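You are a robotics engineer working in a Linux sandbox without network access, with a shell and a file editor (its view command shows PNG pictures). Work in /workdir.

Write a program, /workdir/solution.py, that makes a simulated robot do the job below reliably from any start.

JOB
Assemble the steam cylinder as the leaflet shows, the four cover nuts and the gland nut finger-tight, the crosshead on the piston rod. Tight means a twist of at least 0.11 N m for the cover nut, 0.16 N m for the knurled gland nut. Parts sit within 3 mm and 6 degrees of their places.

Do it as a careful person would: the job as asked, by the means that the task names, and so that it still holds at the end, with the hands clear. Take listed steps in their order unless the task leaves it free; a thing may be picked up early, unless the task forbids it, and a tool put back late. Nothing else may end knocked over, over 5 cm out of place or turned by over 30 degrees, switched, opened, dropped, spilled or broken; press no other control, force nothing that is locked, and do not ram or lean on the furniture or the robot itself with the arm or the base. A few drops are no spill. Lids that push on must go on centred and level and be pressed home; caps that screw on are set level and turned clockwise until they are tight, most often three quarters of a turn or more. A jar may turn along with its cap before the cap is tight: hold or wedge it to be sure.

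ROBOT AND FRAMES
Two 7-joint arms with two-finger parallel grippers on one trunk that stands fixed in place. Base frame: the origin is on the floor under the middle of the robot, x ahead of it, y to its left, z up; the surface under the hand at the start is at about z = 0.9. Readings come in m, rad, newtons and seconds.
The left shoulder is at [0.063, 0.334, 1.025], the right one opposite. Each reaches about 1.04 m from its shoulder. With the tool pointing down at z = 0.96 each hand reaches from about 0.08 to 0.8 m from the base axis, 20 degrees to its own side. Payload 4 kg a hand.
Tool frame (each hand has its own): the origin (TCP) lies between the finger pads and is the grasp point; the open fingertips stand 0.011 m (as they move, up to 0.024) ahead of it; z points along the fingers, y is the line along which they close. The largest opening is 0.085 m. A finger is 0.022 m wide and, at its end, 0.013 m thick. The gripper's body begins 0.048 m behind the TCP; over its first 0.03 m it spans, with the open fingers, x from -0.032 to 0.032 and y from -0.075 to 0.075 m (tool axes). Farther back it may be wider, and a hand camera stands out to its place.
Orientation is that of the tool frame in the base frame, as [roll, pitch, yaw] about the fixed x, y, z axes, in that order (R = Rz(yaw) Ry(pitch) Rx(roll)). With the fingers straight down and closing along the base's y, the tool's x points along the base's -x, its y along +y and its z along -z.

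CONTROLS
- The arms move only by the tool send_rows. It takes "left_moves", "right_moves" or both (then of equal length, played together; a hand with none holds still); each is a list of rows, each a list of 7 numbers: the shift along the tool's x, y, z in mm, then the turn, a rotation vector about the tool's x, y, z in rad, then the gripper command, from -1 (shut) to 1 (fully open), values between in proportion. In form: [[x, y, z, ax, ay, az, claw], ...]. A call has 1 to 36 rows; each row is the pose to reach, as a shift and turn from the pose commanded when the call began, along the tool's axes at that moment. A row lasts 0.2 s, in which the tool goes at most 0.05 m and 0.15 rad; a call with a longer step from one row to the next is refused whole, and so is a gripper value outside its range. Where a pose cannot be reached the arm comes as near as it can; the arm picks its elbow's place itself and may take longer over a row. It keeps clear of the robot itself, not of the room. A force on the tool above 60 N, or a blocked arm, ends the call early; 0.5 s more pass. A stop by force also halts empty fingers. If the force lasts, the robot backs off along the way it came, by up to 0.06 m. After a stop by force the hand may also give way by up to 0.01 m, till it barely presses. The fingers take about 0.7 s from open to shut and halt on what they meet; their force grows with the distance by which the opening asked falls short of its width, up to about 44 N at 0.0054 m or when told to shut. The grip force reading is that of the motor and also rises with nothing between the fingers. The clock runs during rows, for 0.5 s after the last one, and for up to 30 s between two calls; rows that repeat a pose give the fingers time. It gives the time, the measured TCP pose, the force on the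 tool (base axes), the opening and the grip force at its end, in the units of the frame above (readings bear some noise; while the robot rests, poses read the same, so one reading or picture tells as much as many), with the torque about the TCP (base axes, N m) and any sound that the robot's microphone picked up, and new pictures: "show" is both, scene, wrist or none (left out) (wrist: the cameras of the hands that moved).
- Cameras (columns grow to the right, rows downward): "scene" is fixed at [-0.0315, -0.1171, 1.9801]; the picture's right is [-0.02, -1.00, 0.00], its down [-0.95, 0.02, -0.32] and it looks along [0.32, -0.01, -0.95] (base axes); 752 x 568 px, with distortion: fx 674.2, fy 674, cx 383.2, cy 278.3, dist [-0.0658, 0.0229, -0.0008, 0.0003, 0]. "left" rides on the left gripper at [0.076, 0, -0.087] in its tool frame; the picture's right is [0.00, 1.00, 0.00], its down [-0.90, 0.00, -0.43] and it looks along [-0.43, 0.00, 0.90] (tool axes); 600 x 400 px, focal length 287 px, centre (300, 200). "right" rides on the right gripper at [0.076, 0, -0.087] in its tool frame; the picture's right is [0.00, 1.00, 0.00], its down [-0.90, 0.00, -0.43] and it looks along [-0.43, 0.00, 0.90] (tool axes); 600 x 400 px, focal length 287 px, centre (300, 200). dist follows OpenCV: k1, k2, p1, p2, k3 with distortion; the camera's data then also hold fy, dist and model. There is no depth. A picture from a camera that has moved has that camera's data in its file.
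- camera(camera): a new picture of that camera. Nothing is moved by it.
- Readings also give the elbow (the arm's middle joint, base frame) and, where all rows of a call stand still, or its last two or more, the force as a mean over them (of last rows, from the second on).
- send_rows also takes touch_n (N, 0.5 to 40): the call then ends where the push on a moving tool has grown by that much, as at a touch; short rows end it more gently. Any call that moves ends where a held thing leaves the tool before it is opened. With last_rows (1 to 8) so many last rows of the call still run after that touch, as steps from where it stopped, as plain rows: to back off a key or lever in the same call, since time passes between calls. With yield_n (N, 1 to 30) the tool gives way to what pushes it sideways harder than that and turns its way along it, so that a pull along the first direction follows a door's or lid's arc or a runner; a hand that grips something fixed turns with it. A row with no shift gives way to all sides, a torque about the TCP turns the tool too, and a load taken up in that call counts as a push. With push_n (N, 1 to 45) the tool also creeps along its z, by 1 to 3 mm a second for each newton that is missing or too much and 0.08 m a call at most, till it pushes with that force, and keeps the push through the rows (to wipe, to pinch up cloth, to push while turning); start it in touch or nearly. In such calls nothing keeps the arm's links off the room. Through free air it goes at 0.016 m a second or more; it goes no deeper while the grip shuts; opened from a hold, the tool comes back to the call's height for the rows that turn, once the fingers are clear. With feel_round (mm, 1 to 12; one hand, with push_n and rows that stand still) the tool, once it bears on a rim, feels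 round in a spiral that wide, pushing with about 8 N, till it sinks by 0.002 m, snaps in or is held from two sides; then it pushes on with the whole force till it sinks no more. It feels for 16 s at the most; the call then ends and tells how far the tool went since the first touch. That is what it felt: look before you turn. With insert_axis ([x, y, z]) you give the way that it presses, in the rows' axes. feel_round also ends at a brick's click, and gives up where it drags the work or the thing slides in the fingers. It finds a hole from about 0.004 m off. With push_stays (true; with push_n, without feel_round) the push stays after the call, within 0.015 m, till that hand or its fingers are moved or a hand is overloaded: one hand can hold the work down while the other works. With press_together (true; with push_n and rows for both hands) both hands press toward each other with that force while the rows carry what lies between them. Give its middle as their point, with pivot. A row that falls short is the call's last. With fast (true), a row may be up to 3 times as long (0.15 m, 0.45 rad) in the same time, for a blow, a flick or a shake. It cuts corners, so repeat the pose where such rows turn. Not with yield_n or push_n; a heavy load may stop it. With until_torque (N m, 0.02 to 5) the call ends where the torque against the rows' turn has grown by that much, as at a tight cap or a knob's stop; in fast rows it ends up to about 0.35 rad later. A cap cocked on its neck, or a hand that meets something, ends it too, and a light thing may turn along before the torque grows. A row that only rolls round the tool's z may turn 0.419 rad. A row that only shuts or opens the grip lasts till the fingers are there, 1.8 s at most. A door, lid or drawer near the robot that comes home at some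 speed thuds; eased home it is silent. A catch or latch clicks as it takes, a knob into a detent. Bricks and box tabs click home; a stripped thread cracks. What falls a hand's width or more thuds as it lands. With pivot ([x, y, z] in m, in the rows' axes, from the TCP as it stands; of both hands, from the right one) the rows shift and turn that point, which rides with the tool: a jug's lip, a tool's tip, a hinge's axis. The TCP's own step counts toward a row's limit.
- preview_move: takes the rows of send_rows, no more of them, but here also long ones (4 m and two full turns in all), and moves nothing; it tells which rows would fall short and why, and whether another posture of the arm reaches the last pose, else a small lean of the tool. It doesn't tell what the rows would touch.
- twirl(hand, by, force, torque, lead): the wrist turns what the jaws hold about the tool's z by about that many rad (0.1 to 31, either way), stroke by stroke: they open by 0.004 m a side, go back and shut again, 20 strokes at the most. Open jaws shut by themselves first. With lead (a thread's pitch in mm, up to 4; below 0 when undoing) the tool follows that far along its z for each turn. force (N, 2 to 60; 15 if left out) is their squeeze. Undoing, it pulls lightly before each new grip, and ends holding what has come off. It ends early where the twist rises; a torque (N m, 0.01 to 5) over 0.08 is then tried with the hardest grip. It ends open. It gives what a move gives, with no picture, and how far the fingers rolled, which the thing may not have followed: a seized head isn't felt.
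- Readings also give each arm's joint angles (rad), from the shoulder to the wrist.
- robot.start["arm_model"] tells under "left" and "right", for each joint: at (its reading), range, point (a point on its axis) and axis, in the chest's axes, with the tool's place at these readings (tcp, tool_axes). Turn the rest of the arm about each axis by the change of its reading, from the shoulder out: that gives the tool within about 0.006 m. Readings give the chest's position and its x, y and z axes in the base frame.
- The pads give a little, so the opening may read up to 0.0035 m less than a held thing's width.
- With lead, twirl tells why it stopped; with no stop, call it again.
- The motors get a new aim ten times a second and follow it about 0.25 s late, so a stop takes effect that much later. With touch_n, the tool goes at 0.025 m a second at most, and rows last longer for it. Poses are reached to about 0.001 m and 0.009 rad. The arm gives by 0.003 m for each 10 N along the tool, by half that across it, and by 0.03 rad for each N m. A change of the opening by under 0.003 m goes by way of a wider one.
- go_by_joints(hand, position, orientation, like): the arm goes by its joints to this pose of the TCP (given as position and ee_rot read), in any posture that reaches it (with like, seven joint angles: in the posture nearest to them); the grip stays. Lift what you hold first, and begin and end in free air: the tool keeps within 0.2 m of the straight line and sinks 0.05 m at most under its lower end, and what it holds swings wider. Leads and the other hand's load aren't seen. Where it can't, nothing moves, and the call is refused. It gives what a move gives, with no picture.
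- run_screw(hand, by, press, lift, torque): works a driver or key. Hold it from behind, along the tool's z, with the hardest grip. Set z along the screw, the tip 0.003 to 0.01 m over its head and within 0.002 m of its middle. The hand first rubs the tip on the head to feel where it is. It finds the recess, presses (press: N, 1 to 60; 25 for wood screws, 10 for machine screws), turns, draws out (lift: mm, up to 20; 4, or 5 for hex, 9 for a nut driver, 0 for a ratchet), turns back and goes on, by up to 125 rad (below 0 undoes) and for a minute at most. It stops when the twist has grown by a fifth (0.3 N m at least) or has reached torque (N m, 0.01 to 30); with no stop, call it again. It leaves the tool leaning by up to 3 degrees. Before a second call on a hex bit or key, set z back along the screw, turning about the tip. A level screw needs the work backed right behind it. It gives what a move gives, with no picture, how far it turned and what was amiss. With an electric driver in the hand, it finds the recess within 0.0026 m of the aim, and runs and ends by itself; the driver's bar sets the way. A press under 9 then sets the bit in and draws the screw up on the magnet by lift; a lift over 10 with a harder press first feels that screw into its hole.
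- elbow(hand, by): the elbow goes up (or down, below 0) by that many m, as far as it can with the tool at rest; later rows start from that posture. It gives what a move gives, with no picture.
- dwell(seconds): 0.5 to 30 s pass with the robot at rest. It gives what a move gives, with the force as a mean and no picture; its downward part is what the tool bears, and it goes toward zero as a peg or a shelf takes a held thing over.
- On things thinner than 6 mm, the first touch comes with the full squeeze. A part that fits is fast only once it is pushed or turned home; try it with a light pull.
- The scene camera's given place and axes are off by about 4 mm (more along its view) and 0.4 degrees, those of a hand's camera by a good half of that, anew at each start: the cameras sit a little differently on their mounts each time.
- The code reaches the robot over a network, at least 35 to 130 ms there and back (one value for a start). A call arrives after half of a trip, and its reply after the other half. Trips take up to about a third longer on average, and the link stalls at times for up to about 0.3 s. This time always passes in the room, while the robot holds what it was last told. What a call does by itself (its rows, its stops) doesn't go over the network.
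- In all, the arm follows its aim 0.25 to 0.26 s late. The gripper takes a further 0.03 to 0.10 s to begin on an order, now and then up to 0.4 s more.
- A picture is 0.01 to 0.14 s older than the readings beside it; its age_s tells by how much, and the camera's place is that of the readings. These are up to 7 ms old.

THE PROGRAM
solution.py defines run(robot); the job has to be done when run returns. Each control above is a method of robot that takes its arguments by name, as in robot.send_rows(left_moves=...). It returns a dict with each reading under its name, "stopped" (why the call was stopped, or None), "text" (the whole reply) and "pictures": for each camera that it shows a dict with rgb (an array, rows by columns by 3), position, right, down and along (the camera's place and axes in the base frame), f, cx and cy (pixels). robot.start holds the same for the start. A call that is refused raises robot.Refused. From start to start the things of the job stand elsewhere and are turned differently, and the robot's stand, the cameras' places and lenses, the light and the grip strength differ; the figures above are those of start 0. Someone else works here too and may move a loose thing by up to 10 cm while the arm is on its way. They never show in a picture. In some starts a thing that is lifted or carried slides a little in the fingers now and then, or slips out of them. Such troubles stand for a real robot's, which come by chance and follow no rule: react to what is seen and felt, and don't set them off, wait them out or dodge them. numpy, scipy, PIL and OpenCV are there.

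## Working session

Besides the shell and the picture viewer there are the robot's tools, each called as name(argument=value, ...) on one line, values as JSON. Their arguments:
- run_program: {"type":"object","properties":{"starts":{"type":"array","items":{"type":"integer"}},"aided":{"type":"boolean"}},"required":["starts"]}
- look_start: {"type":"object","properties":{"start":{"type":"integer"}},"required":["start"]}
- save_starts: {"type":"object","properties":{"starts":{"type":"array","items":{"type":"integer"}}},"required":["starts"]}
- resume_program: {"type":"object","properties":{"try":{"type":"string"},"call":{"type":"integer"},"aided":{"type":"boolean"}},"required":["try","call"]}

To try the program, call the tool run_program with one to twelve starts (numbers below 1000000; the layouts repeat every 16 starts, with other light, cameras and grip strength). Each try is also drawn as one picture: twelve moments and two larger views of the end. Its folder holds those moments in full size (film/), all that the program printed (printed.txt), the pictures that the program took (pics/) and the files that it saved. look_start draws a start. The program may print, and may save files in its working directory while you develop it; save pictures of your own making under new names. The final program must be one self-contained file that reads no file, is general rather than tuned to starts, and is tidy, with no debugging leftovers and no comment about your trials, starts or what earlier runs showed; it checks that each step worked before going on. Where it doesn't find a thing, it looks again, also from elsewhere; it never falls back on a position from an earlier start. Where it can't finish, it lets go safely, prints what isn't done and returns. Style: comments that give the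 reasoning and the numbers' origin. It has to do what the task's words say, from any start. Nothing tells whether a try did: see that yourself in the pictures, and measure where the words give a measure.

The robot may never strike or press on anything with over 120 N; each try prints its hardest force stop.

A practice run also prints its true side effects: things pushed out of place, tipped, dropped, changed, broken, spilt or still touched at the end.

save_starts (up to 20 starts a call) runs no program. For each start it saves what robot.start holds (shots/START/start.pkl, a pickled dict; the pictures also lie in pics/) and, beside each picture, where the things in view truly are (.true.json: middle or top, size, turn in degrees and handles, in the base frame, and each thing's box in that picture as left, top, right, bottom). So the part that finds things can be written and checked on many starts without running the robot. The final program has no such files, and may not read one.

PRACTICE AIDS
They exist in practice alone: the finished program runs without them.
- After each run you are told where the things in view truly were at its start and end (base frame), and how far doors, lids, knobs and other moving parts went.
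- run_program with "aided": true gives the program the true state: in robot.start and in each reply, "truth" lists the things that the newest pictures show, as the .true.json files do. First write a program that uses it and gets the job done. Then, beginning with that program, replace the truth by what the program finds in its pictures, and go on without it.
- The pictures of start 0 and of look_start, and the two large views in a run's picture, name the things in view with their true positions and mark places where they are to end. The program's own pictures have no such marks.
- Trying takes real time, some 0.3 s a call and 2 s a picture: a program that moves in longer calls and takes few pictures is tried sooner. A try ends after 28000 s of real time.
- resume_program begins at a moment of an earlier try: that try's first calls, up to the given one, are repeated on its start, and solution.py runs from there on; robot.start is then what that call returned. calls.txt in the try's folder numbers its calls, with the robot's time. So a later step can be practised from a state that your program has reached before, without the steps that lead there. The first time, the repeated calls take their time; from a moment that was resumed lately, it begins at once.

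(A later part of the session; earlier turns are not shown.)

```bash
cd /workdir; ls; ls src dev; wc -l src/*; cat src/a_head.py src/b_shapes.py
```

```text
data
dev
pics
runs
shots
solution.py
src
start0
v
dev:
cal.py
collect.py
crops.py
e1.py
e2.py
e3.py
e4.py
e5.py
e6.py
e7.py
e8.py
fake.py
last.sh
ld.py
lib0.py
lib1.py
lib2.py
meas.py
mont.py
par.sh
t_all.py
t_big.py
t_cal.py
t_cal2.py
t_dim.py
t_or.py
t_small.py

src:
a_head.py
b_shapes.py
c_view.py
c_wfit.py
d_arm.py
  100 src/a_head.py
  259 src/b_shapes.py
  187 src/c_view.py
  159 src/c_wfit.py
  214 src/d_arm.py
  919 total
"""Assemble the steam cylinder in the order of its leaflet.

Gasket, piston, back cover, four cover nuts, neck bush, two packing rings, gland nut, crosshead.

Everything is found with the hand cameras, by fitting the edges of a model of each thing to the
pictures. The left hand does the fitting; the right hand passes it what lies beyond its reach.
Units are m, rad, N and N m, save in the models, which are written in mm. A pose is a 4 x 4 matrix.
"""
import itertools

import cv2
import numpy as np
from scipy.optimize import least_squares
from scipy.spatial.transform import Rotation

MM = 0.001
DEG = np.pi / 180
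X, Y, Z = np.eye(3)
FINGERS_DOWN = np.diag([-1.0, 1.0, -1.0])
NOMINAL_BENCH = 0.9     # from the brief; the cameras' calibration measures it anew


class Trouble(Exception):
    """A step did not work out; the message says what was seen or felt."""


# ---------------------------------------------------------------------------------- geometry

def turn(vector):
    return cv2.Rodrigues(np.asarray(vector, float))[0]


def turn_between(before, after):
    """The rotation vector, in the axes of `before`, that takes one pose to the other."""
    return Rotation.from_matrix(before[:3, :3].T @ after[:3, :3]).as_rotvec()


def pose(position=(0, 0, 0), rotation=np.eye(3)):
    matrix = np.eye(4)
    matrix[:3, :3], matrix[:3, 3] = rotation, position
    return matrix


def spun(angle):
    return pose(rotation=turn(angle * Z))


def shifted(frame, shift):
    return pose(frame[:3, 3] + shift, frame[:3, :3])


def carried(frame, points):
    return points @ frame[:3, :3].T + frame[:3, 3]


def within(frame, points):
    return (points - frame[:3, 3]) @ frame[:3, :3]


def length(vectors):
    return np.sqrt(np.einsum("...i,...i", vectors, vectors))


def unit(vectors):
    return vectors / np.maximum(length(vectors), 1e-12)[..., None]


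def heading(angle):
    return np.stack([np.cos(angle), np.sin(angle), np.zeros_like(angle)], -1)


def wrapped(angle, period=2 * np.pi):
    return (angle + period / 2) % period - period / 2


def yaw_of(frame):
    return np.arctan2(frame[1, 0], frame[0, 0])


def lean_of(frame):
    """The angle between a frame's z and straight up."""
    return np.arccos(np.clip(frame[2, 2], -1, 1))


def pointed(frame, direction):
    """The frame, turned by the shortest way until its z lies along `direction`."""
    axis = np.cross(frame[:3, 2], direction)
    angle = np.arctan2(length(axis), frame[:3, 2] @ direction)
    return pose(frame[:3, 3], turn(unit(axis) * angle) @ frame[:3, :3])


def lattice(xs, ys, zs):
    return np.stack(np.meshgrid(xs, ys, zs, indexing="ij"), -1).reshape(-1, 3)


def spread(half, step):
    """Evenly spaced values from -half to half, at most `step` apart."""
    return np.linspace(-half, half, int(np.ceil(2 * half / step - 1e-6)) + 1)


# ------------------------------------------------------------------------------------ models

class Piece:
    """A box, a round bar or a hexagon bar along its own z. Sizes are given in mm."""

    def __init__(self, kind, half, centre, rotation=np.eye(3), seen=True):
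        self.kind, self.seen = kind, seen   # unseen: an obstacle, but its edges are not fitted
        self.half = np.array(half) * MM
        self.frame = pose(np.array(centre) * MM, rotation)
        self.edges = [self._placed(*edge) for edge in self._edges()] if seen else []

    def distance(self, points):
        """Distance to the surface, below zero inside; off a corner it is a little too short."""
        points = np.abs(within(self.frame, points))
        x, y, z = points[..., 0], points[..., 1], points[..., 2]
        if self.kind == "box":
            across = np.maximum(x - self.half[0], y - self.half[1])
        elif self.kind == "round":
            across = np.sqrt(x * x + y * y) - self.half[0]
        else:
            across = np.maximum(x, 0.5 * x + 0.866 * y) - self.half[0]
        return np.maximum(across, z - self.half[2])

    def _placed(self, points, tangents):
        return carried(self.frame, points), tangents @ self.frame[:3, :3].T

    @staticmethod
    def _line(a, b):
        count = int(np.clip(length(b - a) / (3 * MM), 1, 24))
        along = (np.arange(count)[:, None] + 0.5) / count
        return a + (b - a) * along, np.tile(unit(b - a), (count, 1))

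    def _edges(self):
        hx, hy, hz = self.half
        if self.kind == "round":
            count = int(np.clip(hx / MM * 2.5, 16, 56))
            angles = np.arange(count) * 2 * np.pi / count
            return [(hx * heading(angles) + z * Z, heading(angles + np.pi / 2)) for z in (-hz, hz)]
        if self.kind == "box":
            corners = np.array([[hx, hy, 0], [-hx, hy, 0], [-hx, -hy, 0], [hx, -hy, 0]])
        else:
            corners = hx / 0.866 * heading(np.arange(30, 390, 60) * DEG)
        rims = [self._line(a + z * Z, b + z * Z)
                for a, b in zip(corners, np.roll(corners, 1, 0)) for z in (-hz, hz)]
        return rims + [self._line(a - hz * Z, a + hz * Z) for a in corners]

    def flanks(self, eye):
        """The two lines along a round bar at which it ends, seen from `eye`."""
        eye = within(self.frame, eye)
        radius, _, hz = self.half
        if self.kind != "round" or not self.seen or hz < 2 * MM or length(eye[:2]) <= radius:
            return []
        angles = np.arctan2(eye[1], eye[0]) + np.array([-1, 1]) * np.arccos(radius / length(eye[:2]))
        return [self._placed(*self._line(a - hz * Z, a + hz * Z)) for a in radius * heading(angles)]


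def bar(radius, bottom, top, at=(0, 0), kind="round", seen=True):
    return Piece(kind, (radius, radius, (top - bottom) / 2), (*at[:2], (top + bottom) / 2), seen=seen)


def block(xs, ys, zs, seen=True):
    spans = np.array([xs, ys, zs], float)
    return Piece("box", np.abs(spans[:, 1] - spans[:, 0]) / 2, spans.mean(1), seen=seen)


def skin(piece, step):
    """Points spread over the surface of a piece."""
    points = lattice(*[spread(h, step) for h in piece.half])
    points = points[(np.abs(points) > piece.half - 1e-9).any(1)]
    if piece.kind != "box":
        points[:, :2] *= (piece.half[0] / np.maximum(length(points[:, :2]), piece.half[0]))[:, None]
    return carried(piece.frame, points)


class Shape:
    """Solid pieces less holes. The origin is the middle of the underside, z is up."""

    # Steps along a line of sight, close at first so as not to skip the 2 mm gasket.
    SIGHT = np.r_[0.8, 1.6, 3, 5, 7.5, 10, 14, 19, 25, 32, 40:150:10] * MM

    def __init__(self, name, solids, holes=(), decks=0, period=0, tilts=()):
        self.name, self.solids, self.holes = name, solids, holes
        self.period = period * DEG          # the turn after which it looks the same; 0 if round
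        self.tilts = np.array(tilts) * DEG  # how it may lean on an edge or lie on its side
        self.decks = solids[:decks]         # the first so many pieces are flat enough to lie on
        self.skin = np.vstack([skin(piece, max(4 * MM, piece.half.max() / 5)) for piece in solids])
        corners = np.vstack([carried(piece.frame, lattice(*[(-h, h) for h in piece.half]))
                             for piece in solids])
        self.height = corners[:, 2].max()
        self.middle = (corners.min(0) + corners.max(0)) / 2
        self.reach = length(corners - self.middle).max()
        self._outlines = {}

    def distance(self, points):
        """Distance to the solid pieces, as if they had no holes."""
        return np.min([piece.distance(points) for piece in self.solids], 0)

    def outline(self, eye):
        """Points on the edges that can be seen from `eye`, and the edges' directions there."""
        edges = [edge for piece in self.solids for edge in piece.edges + piece.flanks(eye)]
        edges += [edge for hole in self.holes for edge in hole.edges]
        points, tangents = (np.vstack(column) for column in zip(*edges))
        sight = points + unit(eye - points) * self.SIGHT[self.SIGHT < 2 * self.reach, None, None]
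        # A hole is made 0.5 mm wider, so that it leaves no skin where it ends flush with a face.
        gaps = np.max([self.distance(sight)] + [0.5 * MM - hole.distance(sight) for hole in self.holes], 0)
        clear = gaps.min(0) > -0.25 * MM
        return points[clear], tangents[clear]

    def rough_outline(self, direction):
        """Forty points of the outline from about that direction, remembered, for searching."""
        key = tuple(np.round(direction * 5).astype(int))
        if key not in self._outlines:
            points, tangents = self.outline(self.middle + 0.3 * unit(np.array(key, float)))
            keep = np.linspace(0, len(points) - 1, 40).astype(int)
            self._outlines[key] = np.stack([points[keep] - self.middle, tangents[keep]])
        return self._outlines[key]

    def depth(self, rotations):
        """How far the middle is above the lowest point, for each way of being turned."""
        return -((self.skin - self.middle) @ np.asarray(rotations)[..., 2, :].T).min(0)


# All sizes were measured on the things themselves, in calibrated pictures and with the fingers.
STUDS = 50 * heading(np.array([45, 135, 225, 315]) * DEG)      # mm from the cylinder's axis
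SHEET_SLOPE = 62 * DEG
CYLINDER = Shape(
    "cylinder",
    [bar(62, 88, 100), block((-75, 75), (-75, 75), (0, 10)), block((-74, -68), (-35, 35), (22, 85)),
     bar(43, 10, 88, seen=False), bar(62, 10, 22, seen=False),
     block((-68, -30), (-30, 30), (26, 81), seen=False)]
    + [bar(4.6, 100, 127, stud) for stud in STUDS]
    + [Piece("box", (24, 9, 9), (*corner * 78, 19), turn(45 * DEG * Z), seen=False)    # two clamps
       for corner in heading(np.array([45, 225]) * DEG)[:, :2]]
    + [bar(9, 10, 37, corner * 73, seen=False) for corner in heading(np.array([45, 225]) * DEG)],
    [bar(30.2, 22, 98), bar(32.2, 98, 100)], decks=2)
LEAFLET = Shape(
    "leaflet",
    [Piece("box", (148.5, 210, 1), (71, 0, 133), turn(-SHEET_SLOPE * Y)), block((2, 192), (-210, 210), (0, 2)),
     Piece("box", (125, 205, 18), (97, 0, 135), turn(-SHEET_SLOPE * Y), seen=False),
     block((12, 190), (-205, 205), (0, 18), seen=False),
     block((40, 190), (-205, 205), (0, 60), seen=False), block((135, 190), (-105, 105), (0, 250), seen=False)])
BOARD = Shape("peg board", [block((-55, 55), (-115, 115), (0, 8))]
              + [bar(4.2, 8, 12, peg) for peg in lattice((-27, 27), (-78, -26, 26, 78), 0)], decks=1)
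VICE = Shape("vice", [block((-205, -73), (355, 530), (0, 25)), block((-280, -50), (390, 490), (0, 135))])
STAND = Shape("gasket stand", [block((-34, 34), (-56, 56), (0, 4))]     # the gasket lies on its two rails
              + [block((-34, 34), (side * 44, side * 56), (0, 14)) for side in (-1, 1)], decks=1)
GASKET = Shape("gasket", [bar(62, 0, 2)], [bar(31.3, 0, 2)] + [bar(5.8, 0, 2, stud) for stud in STUDS],
               period=90, tilts=(8,))
PISTON = Shape("piston", [bar(30, 0, 23.3), bar(7, 23.3, 141), bar(5, 141, 145, seen=False)],
               tilts=(10, 100))
COVER = Shape("back cover", [bar(61.8, 3, 15), bar(17, 15, 44.2), bar(29, 0, 3, seen=False)],
              [bar(12.2, 19, 44.2)] + [bar(5.8, 3, 15, stud) for stud in STUDS],
              decks=1, period=90, tilts=(7,))
LEANS = (20, 35, 50, 65, 90)
NUT = Shape("cover nut", [bar(8.3, 0, 7.5, kind="hexagon")], [bar(5.2, 0, 7.5)], period=60, tilts=LEANS)
BUSH = Shape("neck bush", [bar(11.8, 0, 8.3)], [bar(7.8, 0, 8.3)], tilts=LEANS)
RING = Shape("packing ring", [bar(11.8, 0, 7.3)], [bar(7.6, 0, 7.3)], tilts=LEANS)
GLAND = Shape("gland nut", [bar(22.3, 0, 14.6)], [bar(7.6, 10, 14.6), bar(17.2, 0, 10)], tilts=(15, 30, 90))
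CROSSHEAD = Shape(
    "crosshead",
    [bar(12.8, 0, 17), block((-17.3, 17.3), (-11, 11), (17, 50))]
    + [block((side * 17.3, side * 21.8), (-12.6, 12.6), (14.5, 53.7)) for side in (-1, 1)],
    [bar(7.2, 0, 16), Piece("round", (4, 4, 11), (0, 0, 35), turn(90 * DEG * X))],
    period=180, tilts=(45, 60, 75, 90))


def fingertip(opening):
    """How far the fingertips stand ahead of the TCP: they swing on links 57 mm long, from 24.4 mm
    at an opening of 11 mm back to 11 mm when open (measured by touching the bench)."""
    return (24.4 - 57.15 + np.sqrt(57.15 ** 2 - (opening / MM / 2 - 5.5) ** 2)) * MM


def hand_pieces(opening):
    """The gripper, wrist and cameras in the tool frame, each with the room to be left round it."""
    half, tip = opening / MM / 2, fingertip(opening) / MM
    pieces = [(block((-32, 32), (-30, 30), (-100, -48)), 5), (bar(39, -340, -98), 10),
              (block((-53, -28), (-20, 20), (-119, -80)), 6),
              (block((60, 99), (-16, 16), (-114, -80)), 6),
              (block((30, 83), (-46, 46), (-171, -126)), 8)]
    for side in (-1, 1):
        link = np.array([0, side * (half + 8), tip - 45]), np.array([0, side * 13, -77])
        slant = pointed(pose(), unit(link[0] - link[1]))[:3, :3]
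        pieces += [(block((-11, 11), (side * half, side * (half + 13)), (tip - 40, tip)), 0),
                   (block((-14, 14), (side * (half + 2), side * (half + 32)), (tip - 58, tip - 40)), 2),
                   (Piece("box", (20, 6, 34), np.mean(link, 0), slant), 3),
                   (block((-14, 14), (side * 56, side * 76), (-92, -33)), 5)]
    return [(piece, room * MM) for piece, room in pieces]


def hand_points(opening):
    """Points on the hand as rows of x, y, z and the room to leave; closest on the fingers."""
    clouds = [(skin(piece, 6 * MM + 2.5 * room), room) for piece, room in hand_pieces(opening)]
    return np.vstack([np.c_[points, np.full(len(points), room)] for points, room in clouds])


class Thing:
    """Something on the bench, and where it was last seen."""

    def __init__(self, shape, frame, score=1.0):
        self.shape, self.frame, self.score = shape, frame, score

    @property
    def middle(self):
        return carried(self.frame, self.shape.middle)

    def distance(self, points):
        return self.shape.distance(within(self.frame, points))


class Bench:
    """The bench top and the things known to stand on it."""

    def __init__(self):
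        self.height = NOMINAL_BENCH
        self.things = []

    def distance(self, points, but=(), near=0.03):
        """Distance from each point to the nearest thing; exact up to `near`."""
        gaps = points[..., 2] - self.height
        for thing in self.things:
            if thing not in but:
                close = length(points - thing.middle) < thing.shape.reach + near
                if close.any():
                    gaps[close] = np.minimum(gaps[close], thing.distance(points[close]))
        return gaps

    def ground(self, places, but=()):
        """The places, each put on the bench or on the highest flat face above it."""
        places = places * (1, 1, 0) + self.height * Z
        for thing in self.things:
            for deck in thing.shape.decks if thing not in but else ():
                middle = carried(thing.frame, deck.frame[:3, 3])
                over = deck.distance(within(thing.frame, places * (1, 1, 0) + middle * Z)) < 0
                places[over, 2] = np.maximum(places[over, 2], middle[2] + deck.half[2])
        return places

    def vacant(self, middle, half, step):
        """Places `step` apart, within `half` (x, y) of the middle, on which something could lie."""
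        places = self.ground(middle + lattice(spread(half[0], step), spread(half[1], step), 0))
        return places[self.distance(places + 5 * MM * Z, near=4 * MM) > 3.5 * MM]

    def clearance(self, frames, cloud, but=()):
        """For each pose of the tool, the least room round a cloud of points that rides with it."""
        frames = np.asarray(frames)
        points = cloud[:, :3] @ frames[:, :3, :3].transpose(0, 2, 1) + frames[:, None, :3, 3]
        return (self.distance(points, but) - cloud[:, 3]).min(1)

    def hides(self, points, eye, but=()):
        """Whether something stands between each point and the eye."""
        ways, hidden = unit(eye - points), np.zeros(len(points), bool)
        for thing in self.things:
            if thing not in but and thing.shape.height > 0.011:
                nearest = np.maximum(((thing.middle - points) * ways).sum(1), 0)[:, None]
                close = ~hidden & (length(points + ways * nearest - thing.middle) < thing.shape.reach)
                if close.any():
                    steps = nearest[close] + spread(thing.shape.reach, thing.shape.reach / 9)
                    sight = points[close, None] + ways[close, None] * np.maximum(steps, 0.012)[..., None]
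                    hidden[close] = thing.distance(sight).min(1) < 0
        return hidden
```

```bash
cd /workdir; cat src/c_view.py src/c_wfit.py
```

```text
# ---------------------------------------------------------------------------------- pictures

EDGE_BINS = 8       # directions into which edges are sorted


def given_pose(picture):
    axes = np.stack([picture["right"], picture["down"], picture["along"]], 1)
    return pose(picture["position"], Rotation.from_matrix(axes).as_matrix())


class Lens:
    """How a camera is said to sit on its hand, and by how much that is wrong."""

    def __init__(self, picture, tool):
        self.mount = np.linalg.inv(tool) @ given_pose(picture)
        self.error = np.eye(4)


class View:
    """A picture from a hand camera, with the places and directions of its edges."""

    def __init__(self, picture, lens, opening):
        self.lens, self.opening, self.rgb = lens, opening, picture["rgb"]
        self.given = given_pose(picture)
        self.tool = self.given @ np.linalg.inv(lens.mount)
        self.focal = picture["f"]
        self.centre = np.array([picture["cx"], picture["cy"]]) - 0.5    # pixel 0 spans 0 to 1
        self.free = np.ones(self.rgb.shape[:2], np.uint8)               # not behind the fingers
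        for piece, _ in hand_pieces(opening)[5:]:
            corners = carried(self.tool @ piece.frame, lattice(*[(-h, h) for h in piece.half]))
            cv2.fillConvexPoly(self.free, cv2.convexHull(self.project(corners).astype(np.int32)), 0)
        self.free = cv2.erode(self.free, np.ones((7, 7)), borderValue=0)
        # Logarithms make a contrast the same in light and shade. The two colour differences
        # count double: grey steel on pale wood differs in little else.
        red, green, blue = np.log(self.rgb.astype(np.float32) + 8).transpose(2, 0, 1)
        tones = [(red + green + blue) / 3, 2 * (red - blue), 2 * green - red - blue]
        self._tones = np.dstack([cv2.GaussianBlur(tone, (0, 0), blur) * 4000     # as small integers
                                 for tone, blur in zip(tones, (0.6, 1.1, 1.1))]).astype(np.int16)
        self._evidence = {}

    @property
    def camera(self):
        return self.given @ self.lens.error

    @property
    def eye(self):
        return self.camera[:3, 3]

    def project(self, points):
        points = within(self.camera, points)
        return points[..., :2] / np.maximum(points[..., 2:], 0.01) * self.focal + self.centre

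    def on_plane(self, pixels, height):
        camera = self.camera
        rays = np.c_[(pixels - self.centre) / self.focal, np.ones(len(pixels))] @ camera[:3, :3].T
        return camera[:3, 3] + rays * (height - camera[2, 3]) / rays[:, 2:]

    def shows(self, points):
        """Whether points are in the picture and not behind a finger. The camera lies in the plane
        midway between the fingers, so they cannot hide what is between them."""
        pixels = self.project(points)
        inside = (np.abs(pixels - self.centre) < self.centre - 3).all(-1)
        pixels = (pixels * inside[..., None]).round().astype(int)
        between = np.abs(within(self.tool, points)[..., 1]) < self.opening / 2 - MM
        return inside & ((self.free[pixels[..., 1], pixels[..., 0]] > 0) | between)

    def sharpness(self, point):
        """Pixels to the square mm: the weight of this view against others."""
        return np.float32(self.focal * MM / length(point - self.eye)) ** 2

    def sample(self, pixels):
        """The three tones at these pixels."""
        return cv2.remap(self._tones, pixels.astype(np.float32), None, cv2.INTER_CUBIC,
                         borderMode=cv2.BORDER_REPLICATE) / np.float32(4000)

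    def evidence(self, slack):
        """For each direction and pixel, from 0 to 255: is there such an edge within `slack` px?"""
        if slack not in self._evidence:
            tones = self._tones / np.float32(4000)
            dx, dy = (cv2.Sobel(tones, -1, *order, scale=1 / 8) for order in ((1, 0), (0, 1)))
            double = ((dx + 1j * dy) ** 2).sum(-1)      # twice the angle, so that signs drop out
            size, angle = np.sqrt(np.abs(double)), np.angle(double) / 2
            grid = np.mgrid[:size.shape[0], :size.shape[1]][::-1].astype(np.float32)
            step = np.stack([np.cos(angle), np.sin(angle)])
            crest = np.all([size >= cv2.remap(size, *(grid + way * step), cv2.INTER_LINEAR)
                            for way in (-1, 1)], 0)
            strength = edge_strength(size) * crest * self.free * np.float32(255)
            sides = np.cos(2 * angle), np.sin(2 * angle)
            maps = []
            for double in np.arange(EDGE_BINS, dtype=np.float32) * np.float32(2 * np.pi / EDGE_BINS):
                near = strength * np.maximum(sides[0] * np.cos(double) + sides[1] * np.sin(double), 0) ** 2
                for _ in range(slack):
                    near = np.maximum(near, cv2.dilate(near, np.ones((3, 3))) * 0.6 ** (1 / slack))
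                maps.append(near)
            # In clutter, such as print, there are edges of all directions: they prove little.
            self._evidence[slack] = np.maximum(maps - 0.6 * np.mean(maps, 0), 0).astype(np.uint8)
        return self._evidence[slack]

    def edge_normals(self, points, tangents):
        pixels = self.project(points)
        along = unit(self.project(points + MM * tangents) - pixels)
        return pixels, along[..., ::-1] * (1, -1)

    def nearest_edges(self, pixels, normals, slack):
        """How far along its normal each pixel is from a like edge, and how sure that edge is."""
        steps = np.arange(-2 * slack - 1, 2 * slack + 1.1, 0.5)
        lines = pixels[:, None] + normals[:, None] * steps[:, None]
        sideways = normals[:, None, ::-1] * (0.75, -0.75)
        left, right = np.split(self.sample(np.vstack([lines + sideways, lines - sideways])), 2)
        across = length((left + right)[:, 2:] - (left + right)[:, :-2]) / 2
        along = length(left - right)[:, 1:-1] / 1.5
        before, size, after = across[:, :-2], across[:, 1:-1], across[:, 2:]
        crest = (size >= before) & (size > after)
        offsets = steps[2:-2] + 0.25 * crest * (after - before) / (2 * size - before - after + 1e-9)
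        sure = (crest * edge_strength(np.maximum(size - along[:, 1:-1], 0))
                * np.exp(-0.5 * (offsets / slack) ** 2))
        best = np.arange(len(pixels)), sure.argmax(1)
        return offsets[best], sure[best]

    def plan(self, grid):
        """The grain of the bench at the points of a grid, and where the picture shows it."""
        pixels = self.project(grid).astype(np.float32)
        grey = self.sample(pixels)[..., 0]
        shown = cv2.remap(self.free, pixels, None, cv2.INTER_NEAREST)
        return cv2.GaussianBlur(grey, (0, 0), 0.8) - cv2.GaussianBlur(grey, (0, 0), 4), shown


def edge_strength(step):
    """From 0 to 1. Wood grain changes a tone by up to 0.02 a pixel, a part's edge by 0.05 or more."""
    return step ** 2 / (step ** 2 + np.float32(0.04) ** 2)


def grain_matches(views, bench, slack):
    """Spots of the bench's grain seen in two views: rows of the views' numbers and the pixels."""
    middle = np.mean([view.on_plane(view.centre[None], bench.height)[0] for view in views], 0)
    grid = (middle + lattice(spread(0.3, MM), spread(0.36, MM), 0)).reshape(601, 721, 3)
    half, rim = 14, 14 + slack
    plans = [view.plan(grid) for view in views]
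    shown = [cv2.erode(plan[1], np.ones((2 * rim + 1,) * 2), borderValue=0) for plan in plans]
    matches = []
    for first, (grain, _) in enumerate(plans):
        corners = cv2.goodFeaturesToTrack(np.clip(grain, -0.06, 0.06), 120, 0.02, half,
                                          mask=shown[first], blockSize=15)
        if corners is None:
            continue
        columns, rows = corners[:, 0].astype(int).T
        bare = bench.distance(grid[rows, columns] + 0.02 * Z) > 0.019
        for row, column, second in ((*spot, second) for spot in zip(rows[bare], columns[bare])
                                    for second in range(len(views)) if second != first):
            if not shown[second][row, column]:
                continue
            likeness = cv2.matchTemplate(
                plans[second][0][row - rim:row + rim + 1, column - rim:column + rim + 1],
                grain[row - half:row + half + 1, column - half:column + half + 1], cv2.TM_CCOEFF_NORMED)
            peak = np.array(np.unravel_index(likeness.argmax(), likeness.shape))
            if likeness.max() < 0.8 or peak.min() == 0 or peak.max() == 2 * slack:
                continue
            top = likeness[peak[0] - 1:peak[0] + 2, peak[1] - 1:peak[1] + 2]
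            slope = np.array([top[2, 1] - top[0, 1], top[1, 2] - top[1, 0]]) / 2
            skew = (top[2, 2] + top[0, 0] - top[0, 2] - top[2, 0]) / 4
            bend = np.array([[np.diff(top[:, 1], 2)[0], skew], [skew, np.diff(top[1], 2)[0]]])
            if np.linalg.eigvalsh(bend).max() < -0.02:      # a peak, not a ridge along the grain
                shift = np.r_[peak - slack - np.linalg.solve(bend, slope), 0] * MM
                matches.append([first, second, *views[first].project(grid[row, column]),
                                *views[second].project(grid[row, column] + shift)])
    return np.array(matches).reshape(-1, 6)


def calibrate(views, bench):
    """Find the error of a camera's mount: the one with which all its views agree on the bench."""
    lens, error = views[0].lens, np.zeros(6)
    for slack in (9, 3):
        matches = grain_matches(views, bench, slack)

        def misfits(error):
            lens.error = pose(error[:3] * MM, turn(error[3:] * MM))
            spots = np.zeros((2, len(matches), 3))
            for end, (number, view) in itertools.product((0, 1), enumerate(views)):
                own = matches[:, end] == number
                spots[end, own] = view.on_plane(matches[own, 2 + 2 * end:4 + 2 * end], bench.height)
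            # The brief gives the error's size, about 2 mm and 4 mrad; that steadies a poor fit.
            return np.r_[(spots[0] - spots[1])[:, :2].ravel() / MM, error * 0.03]

        result = least_squares(misfits, error, loss="cauchy", f_scale=0.3)
        error = result.x
        misfits(error)
    return len(matches), np.median(np.abs(result.fun)), error
# ----------------------------------------------------------------------- fitting to pictures

# How far a thing may be from where it is expected: x, y, z (m) and the turns about them (rad).
RESTING = np.array([5 * MM, 5 * MM, 0.1 * MM, 0.001, 0.001, 0.3])
LEANING = np.array([5 * MM, 5 * MM, 2 * MM, 0.3, 0.3, 0.3])
# A score is the share of a model's edges that the pictures bear out. The thing itself scores 0.55
# to 0.9; knots, pegs and print stay under 0.5.
LIKELY, CERTAIN = 0.5, 0.62


def upright(shape, step):
    """The ways in which a shape may stand, about `step` (rad) apart."""
    return np.array([turn(yaw * Z) for yaw in np.arange(0, max(shape.period, step) - 1e-6, step)])


def leaning(shape, bearings):
    """The ways in which it may lean or lie: toward so many sides, on a face or on a corner."""
    yaws = np.linspace(0, shape.period, 2 if shape.reach < 0.05 else 8, endpoint=False)
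    return np.array([turn(heading(bearing) * tilt) @ turn((bearing + yaw) * Z)
                     for tilt in shape.tilts for yaw in np.unique(yaws)
                     for bearing in np.arange(bearings) * 2 * np.pi / bearings])


def rough_scores(shape, rotations, places, views, bench, slack):
    """How well the shape, resting on each place in each attitude, fits the edges in the views.
    The places lie close together, so that one outline serves for them all."""
    lift = shape.depth(rotations)[:, None] * Z
    total, weight = np.zeros((2, len(rotations), len(places)), np.float32)
    for view in views:
        shown = np.arange(len(places))
        if shape.reach < 0.1:               # a large thing may show in part though its middle does not
            tops = places + lift.mean(0) + shape.height / 4 * Z
            shown = np.flatnonzero(view.shows(tops))
            if len(shown):
                _, cells, cell = np.unique(np.round(tops[shown] / 0.012) @ (1, 1e3, 1e6), True, True)
                shown = shown[~bench.hides(tops[shown[cells]], view.eye)[cell]]
        if not len(shown):
            continue
        middle, camera = places[shown].mean(0) + lift, view.camera
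        sights = np.einsum("ai,aij->aj", unit(view.eye - middle), rotations)
        outlines = np.array([shape.rough_outline(sight) for sight in sights])
        points, tangents = np.einsum("aij,akmj->kami", rotations, outlines)
        normals = view.edge_normals(points + middle[:, None], tangents)[1]
        bins = np.round(np.arctan2(normals[..., 1], normals[..., 0]) / np.pi * EDGE_BINS) % EDGE_BINS
        offsets = ((points + lift[:, None]) @ camera[:3, :3]).astype(np.float32)[:, None]
        anchors = within(camera, places[shown]).astype(np.float32)[:, None]
        x, y, z = (offsets[..., axis] + anchors[..., axis] for axis in range(3))
        scale = np.float32(view.focal) / np.maximum(z, 0.05)
        (rows, columns), sharpness = view.free.shape, view.sharpness(middle[0])
        pixels = (np.clip(y * scale + np.float32(rows / 2), 0, rows - 1).astype(np.int32) * columns
                  + np.clip(x * scale + np.float32(columns / 2), 0, columns - 1).astype(np.int32))
        evidence = view.evidence(2 ** np.searchsorted([1.5, 3], slack * np.sqrt(sharpness) / MM))
        total[:, shown] += sharpness / 255 * evidence.take(
            pixels + bins.astype(np.int32)[:, None] * rows * columns).mean(-1, np.float32)
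        weight[:, shown] += sharpness * view.free.take(pixels).mean(-1, np.float32)
    return total / (weight + 0.15)          # what is hardly seen at all scores low


def peaks(shape, rotations, places, views, bench, step):
    """Of places that lie `step` apart, those where the shape fits best, in that order."""
    scores = np.zeros(len(places))
    tiles = np.floor(places / 0.11) @ (1, 1e3, 0)
    for tile in np.unique(tiles):
        scores[tiles == tile] = rough_scores(shape, rotations, places[tiles == tile], views, bench,
                                             0.6 * step).max(0)
    while scores.max(initial=0) > 0.1:
        place = places[scores.argmax()]
        scores[length(places - place) < min(shape.reach, 0.03)] = 0
        yield place


def refine(thing, views, bench, leeway, slack=2 * MM, axes=np.eye(3)):
    """The thing, moved until its edges lie on those in the views, with its score.
    `leeway` counts along and about `axes`; edges are looked for up to about `slack` away."""
    body = carried(thing.frame, thing.shape.skin[::7])
    shares = {view: view.shows(body).mean() for view in views}
    sights = []
    for view in sorted(views, key=lambda view: -view.sharpness(thing.middle) * shares[view])[:6]:
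        if shares[view] > 0:
            points, tangents = thing.shape.outline(within(thing.frame, view.eye))
            shown = view.shows(carried(thing.frame, points))
            shown[shown] = ~bench.hides(carried(thing.frame, points[shown]), view.eye, but=[thing])
            if shown.mean() > 0.15:
                sights.append((view, points[shown], tangents[shown],
                               view.sharpness(thing.middle) * shown.mean()))
    thing, moved = Thing(thing.shape, thing.frame), np.zeros(6)
    for reach in (slack, slack, (slack + MM) / 3, 0.0, 0.0):
        normal, right, total = np.diag(leeway ** -2.0), -moved / leeway ** 2, 0.0
        for view, points, tangents, worth in sights:
            points = carried(thing.frame, points)
            pixels, normals = view.edge_normals(points, tangents @ thing.frame[:3, :3].T)
            scale = view.focal / within(view.camera, points)[:, 2].mean()
            offsets, sure = view.nearest_edges(pixels, normals, max(1, int(np.ceil(reach * scale))))
            pull = ((view.project(points + MM * axes.T[:, None]) - pixels) * normals).sum(-1).T / MM
            slopes = np.c_[pull, np.cross((points - thing.middle) @ axes, pull)]
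            normal += slopes.T * sure @ slopes
            right += slopes.T * sure @ offsets
            total += worth * sure.mean()
        change = np.linalg.solve(normal, right)
        moved += change
        rotation = turn(axes @ change[3:]) @ thing.frame[:3, :3]
        thing.frame = pose(thing.middle + axes @ change[:3] - rotation @ thing.shape.middle, rotation)
    thing.score = total / (sum(sight[3] for sight in sights) + 0.15)
    return thing


def fit(shape, rotations, places, views, bench, leeway):
    """The shape on the best of these close places, in the best of these attitudes, refined."""
    scores = rough_scores(shape, rotations, places, views, bench, 1.2 * MM)
    attitude, place = np.unravel_index(scores.argmax(), scores.shape)
    rotation = rotations[attitude]
    frame = pose(places[place] + shape.depth(rotation) * Z - rotation @ shape.middle, rotation)
    return refine(Thing(shape, frame), views, bench, leeway)


def fit_near(shape, place, half, views, bench):
    """The best fit within `half` of a place: standing, or else leaning if that is clearly better."""
    places = place + lattice(spread(half, max(MM, half / 8)), spread(half, max(MM, half / 8)), 0)
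    thing = fit(shape, upright(shape, min(10 * DEG, 6 * MM / shape.reach)), places, views, bench, RESTING)
    if thing.score > CERTAIN or not len(shape.tilts):
        return thing
    half = max(half, min(shape.reach / 2, 0.02))
    lowest = bench.ground(place + lattice(*[spread(shape.reach, shape.reach)] * 2, 0))[:, 2].min()
    places = place * (1, 1, 0) + lattice(spread(half, half / 5), spread(half, half / 5), lowest)
    tipped = fit(shape, leaning(shape, 12), places, views, bench, LEANING)
    return tipped if tipped.score > thing.score + 0.05 else thing


def is_bronze(ring, views, bench):
    """The neck bush is shaped like a packing ring, but it is bronze and they are black:
    red is about 2.3 times blue on it, and about equal to blue on them."""
    face = carried(ring.frame, 9.7 * MM * heading(np.arange(12) * 30 * DEG) + ring.shape.height * Z)
    tones = [view.sample(view.project(face)[None])[0, view.shows(face) & ~bench.hides(face, view.eye), 1]
             for view in views]
    return np.median(np.concatenate(tones)) > 2 * np.log(1.5)


def find(shape, count, middle, half, views, bench):
    """Look for up to `count` things of a shape within `half` (x, y) of a place; add them to the bench.
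    A search for packing rings also turns up the neck bush."""
    step, found = np.clip(shape.reach / 6, 2 * MM, 6 * MM), []
    for rotations, step in ((upright(shape, 30 * DEG), step), (leaning(shape, 6), 1.7 * step)):
        places, options = bench.vacant(middle, half, step), []
        if len(found) == count or not len(rotations):
            break
        if shape is GASKET:                 # it may lie on the rails of its stand, which it hides
            places = np.vstack([places, places + STAND.height * Z])
        for place in itertools.islice(peaks(shape, rotations, places, views, bench, step), 4 + 3 * count):
            options.append(fit_near(shape, place, step, views, bench))
            if sum(thing.score > CERTAIN for thing in options) == count - len(found):
                break
        for thing in sorted(options, key=lambda thing: -thing.score):
            if thing.score > LIKELY and len(found) < count and all(
                    other.distance(thing.middle) > 0 for other in found):
                if shape is RING and is_bronze(thing, views, bench):
                    thing = refine(Thing(BUSH, thing.frame), views, bench, RESTING)
                found.append(thing)
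                bench.things.append(thing)
    return found
```

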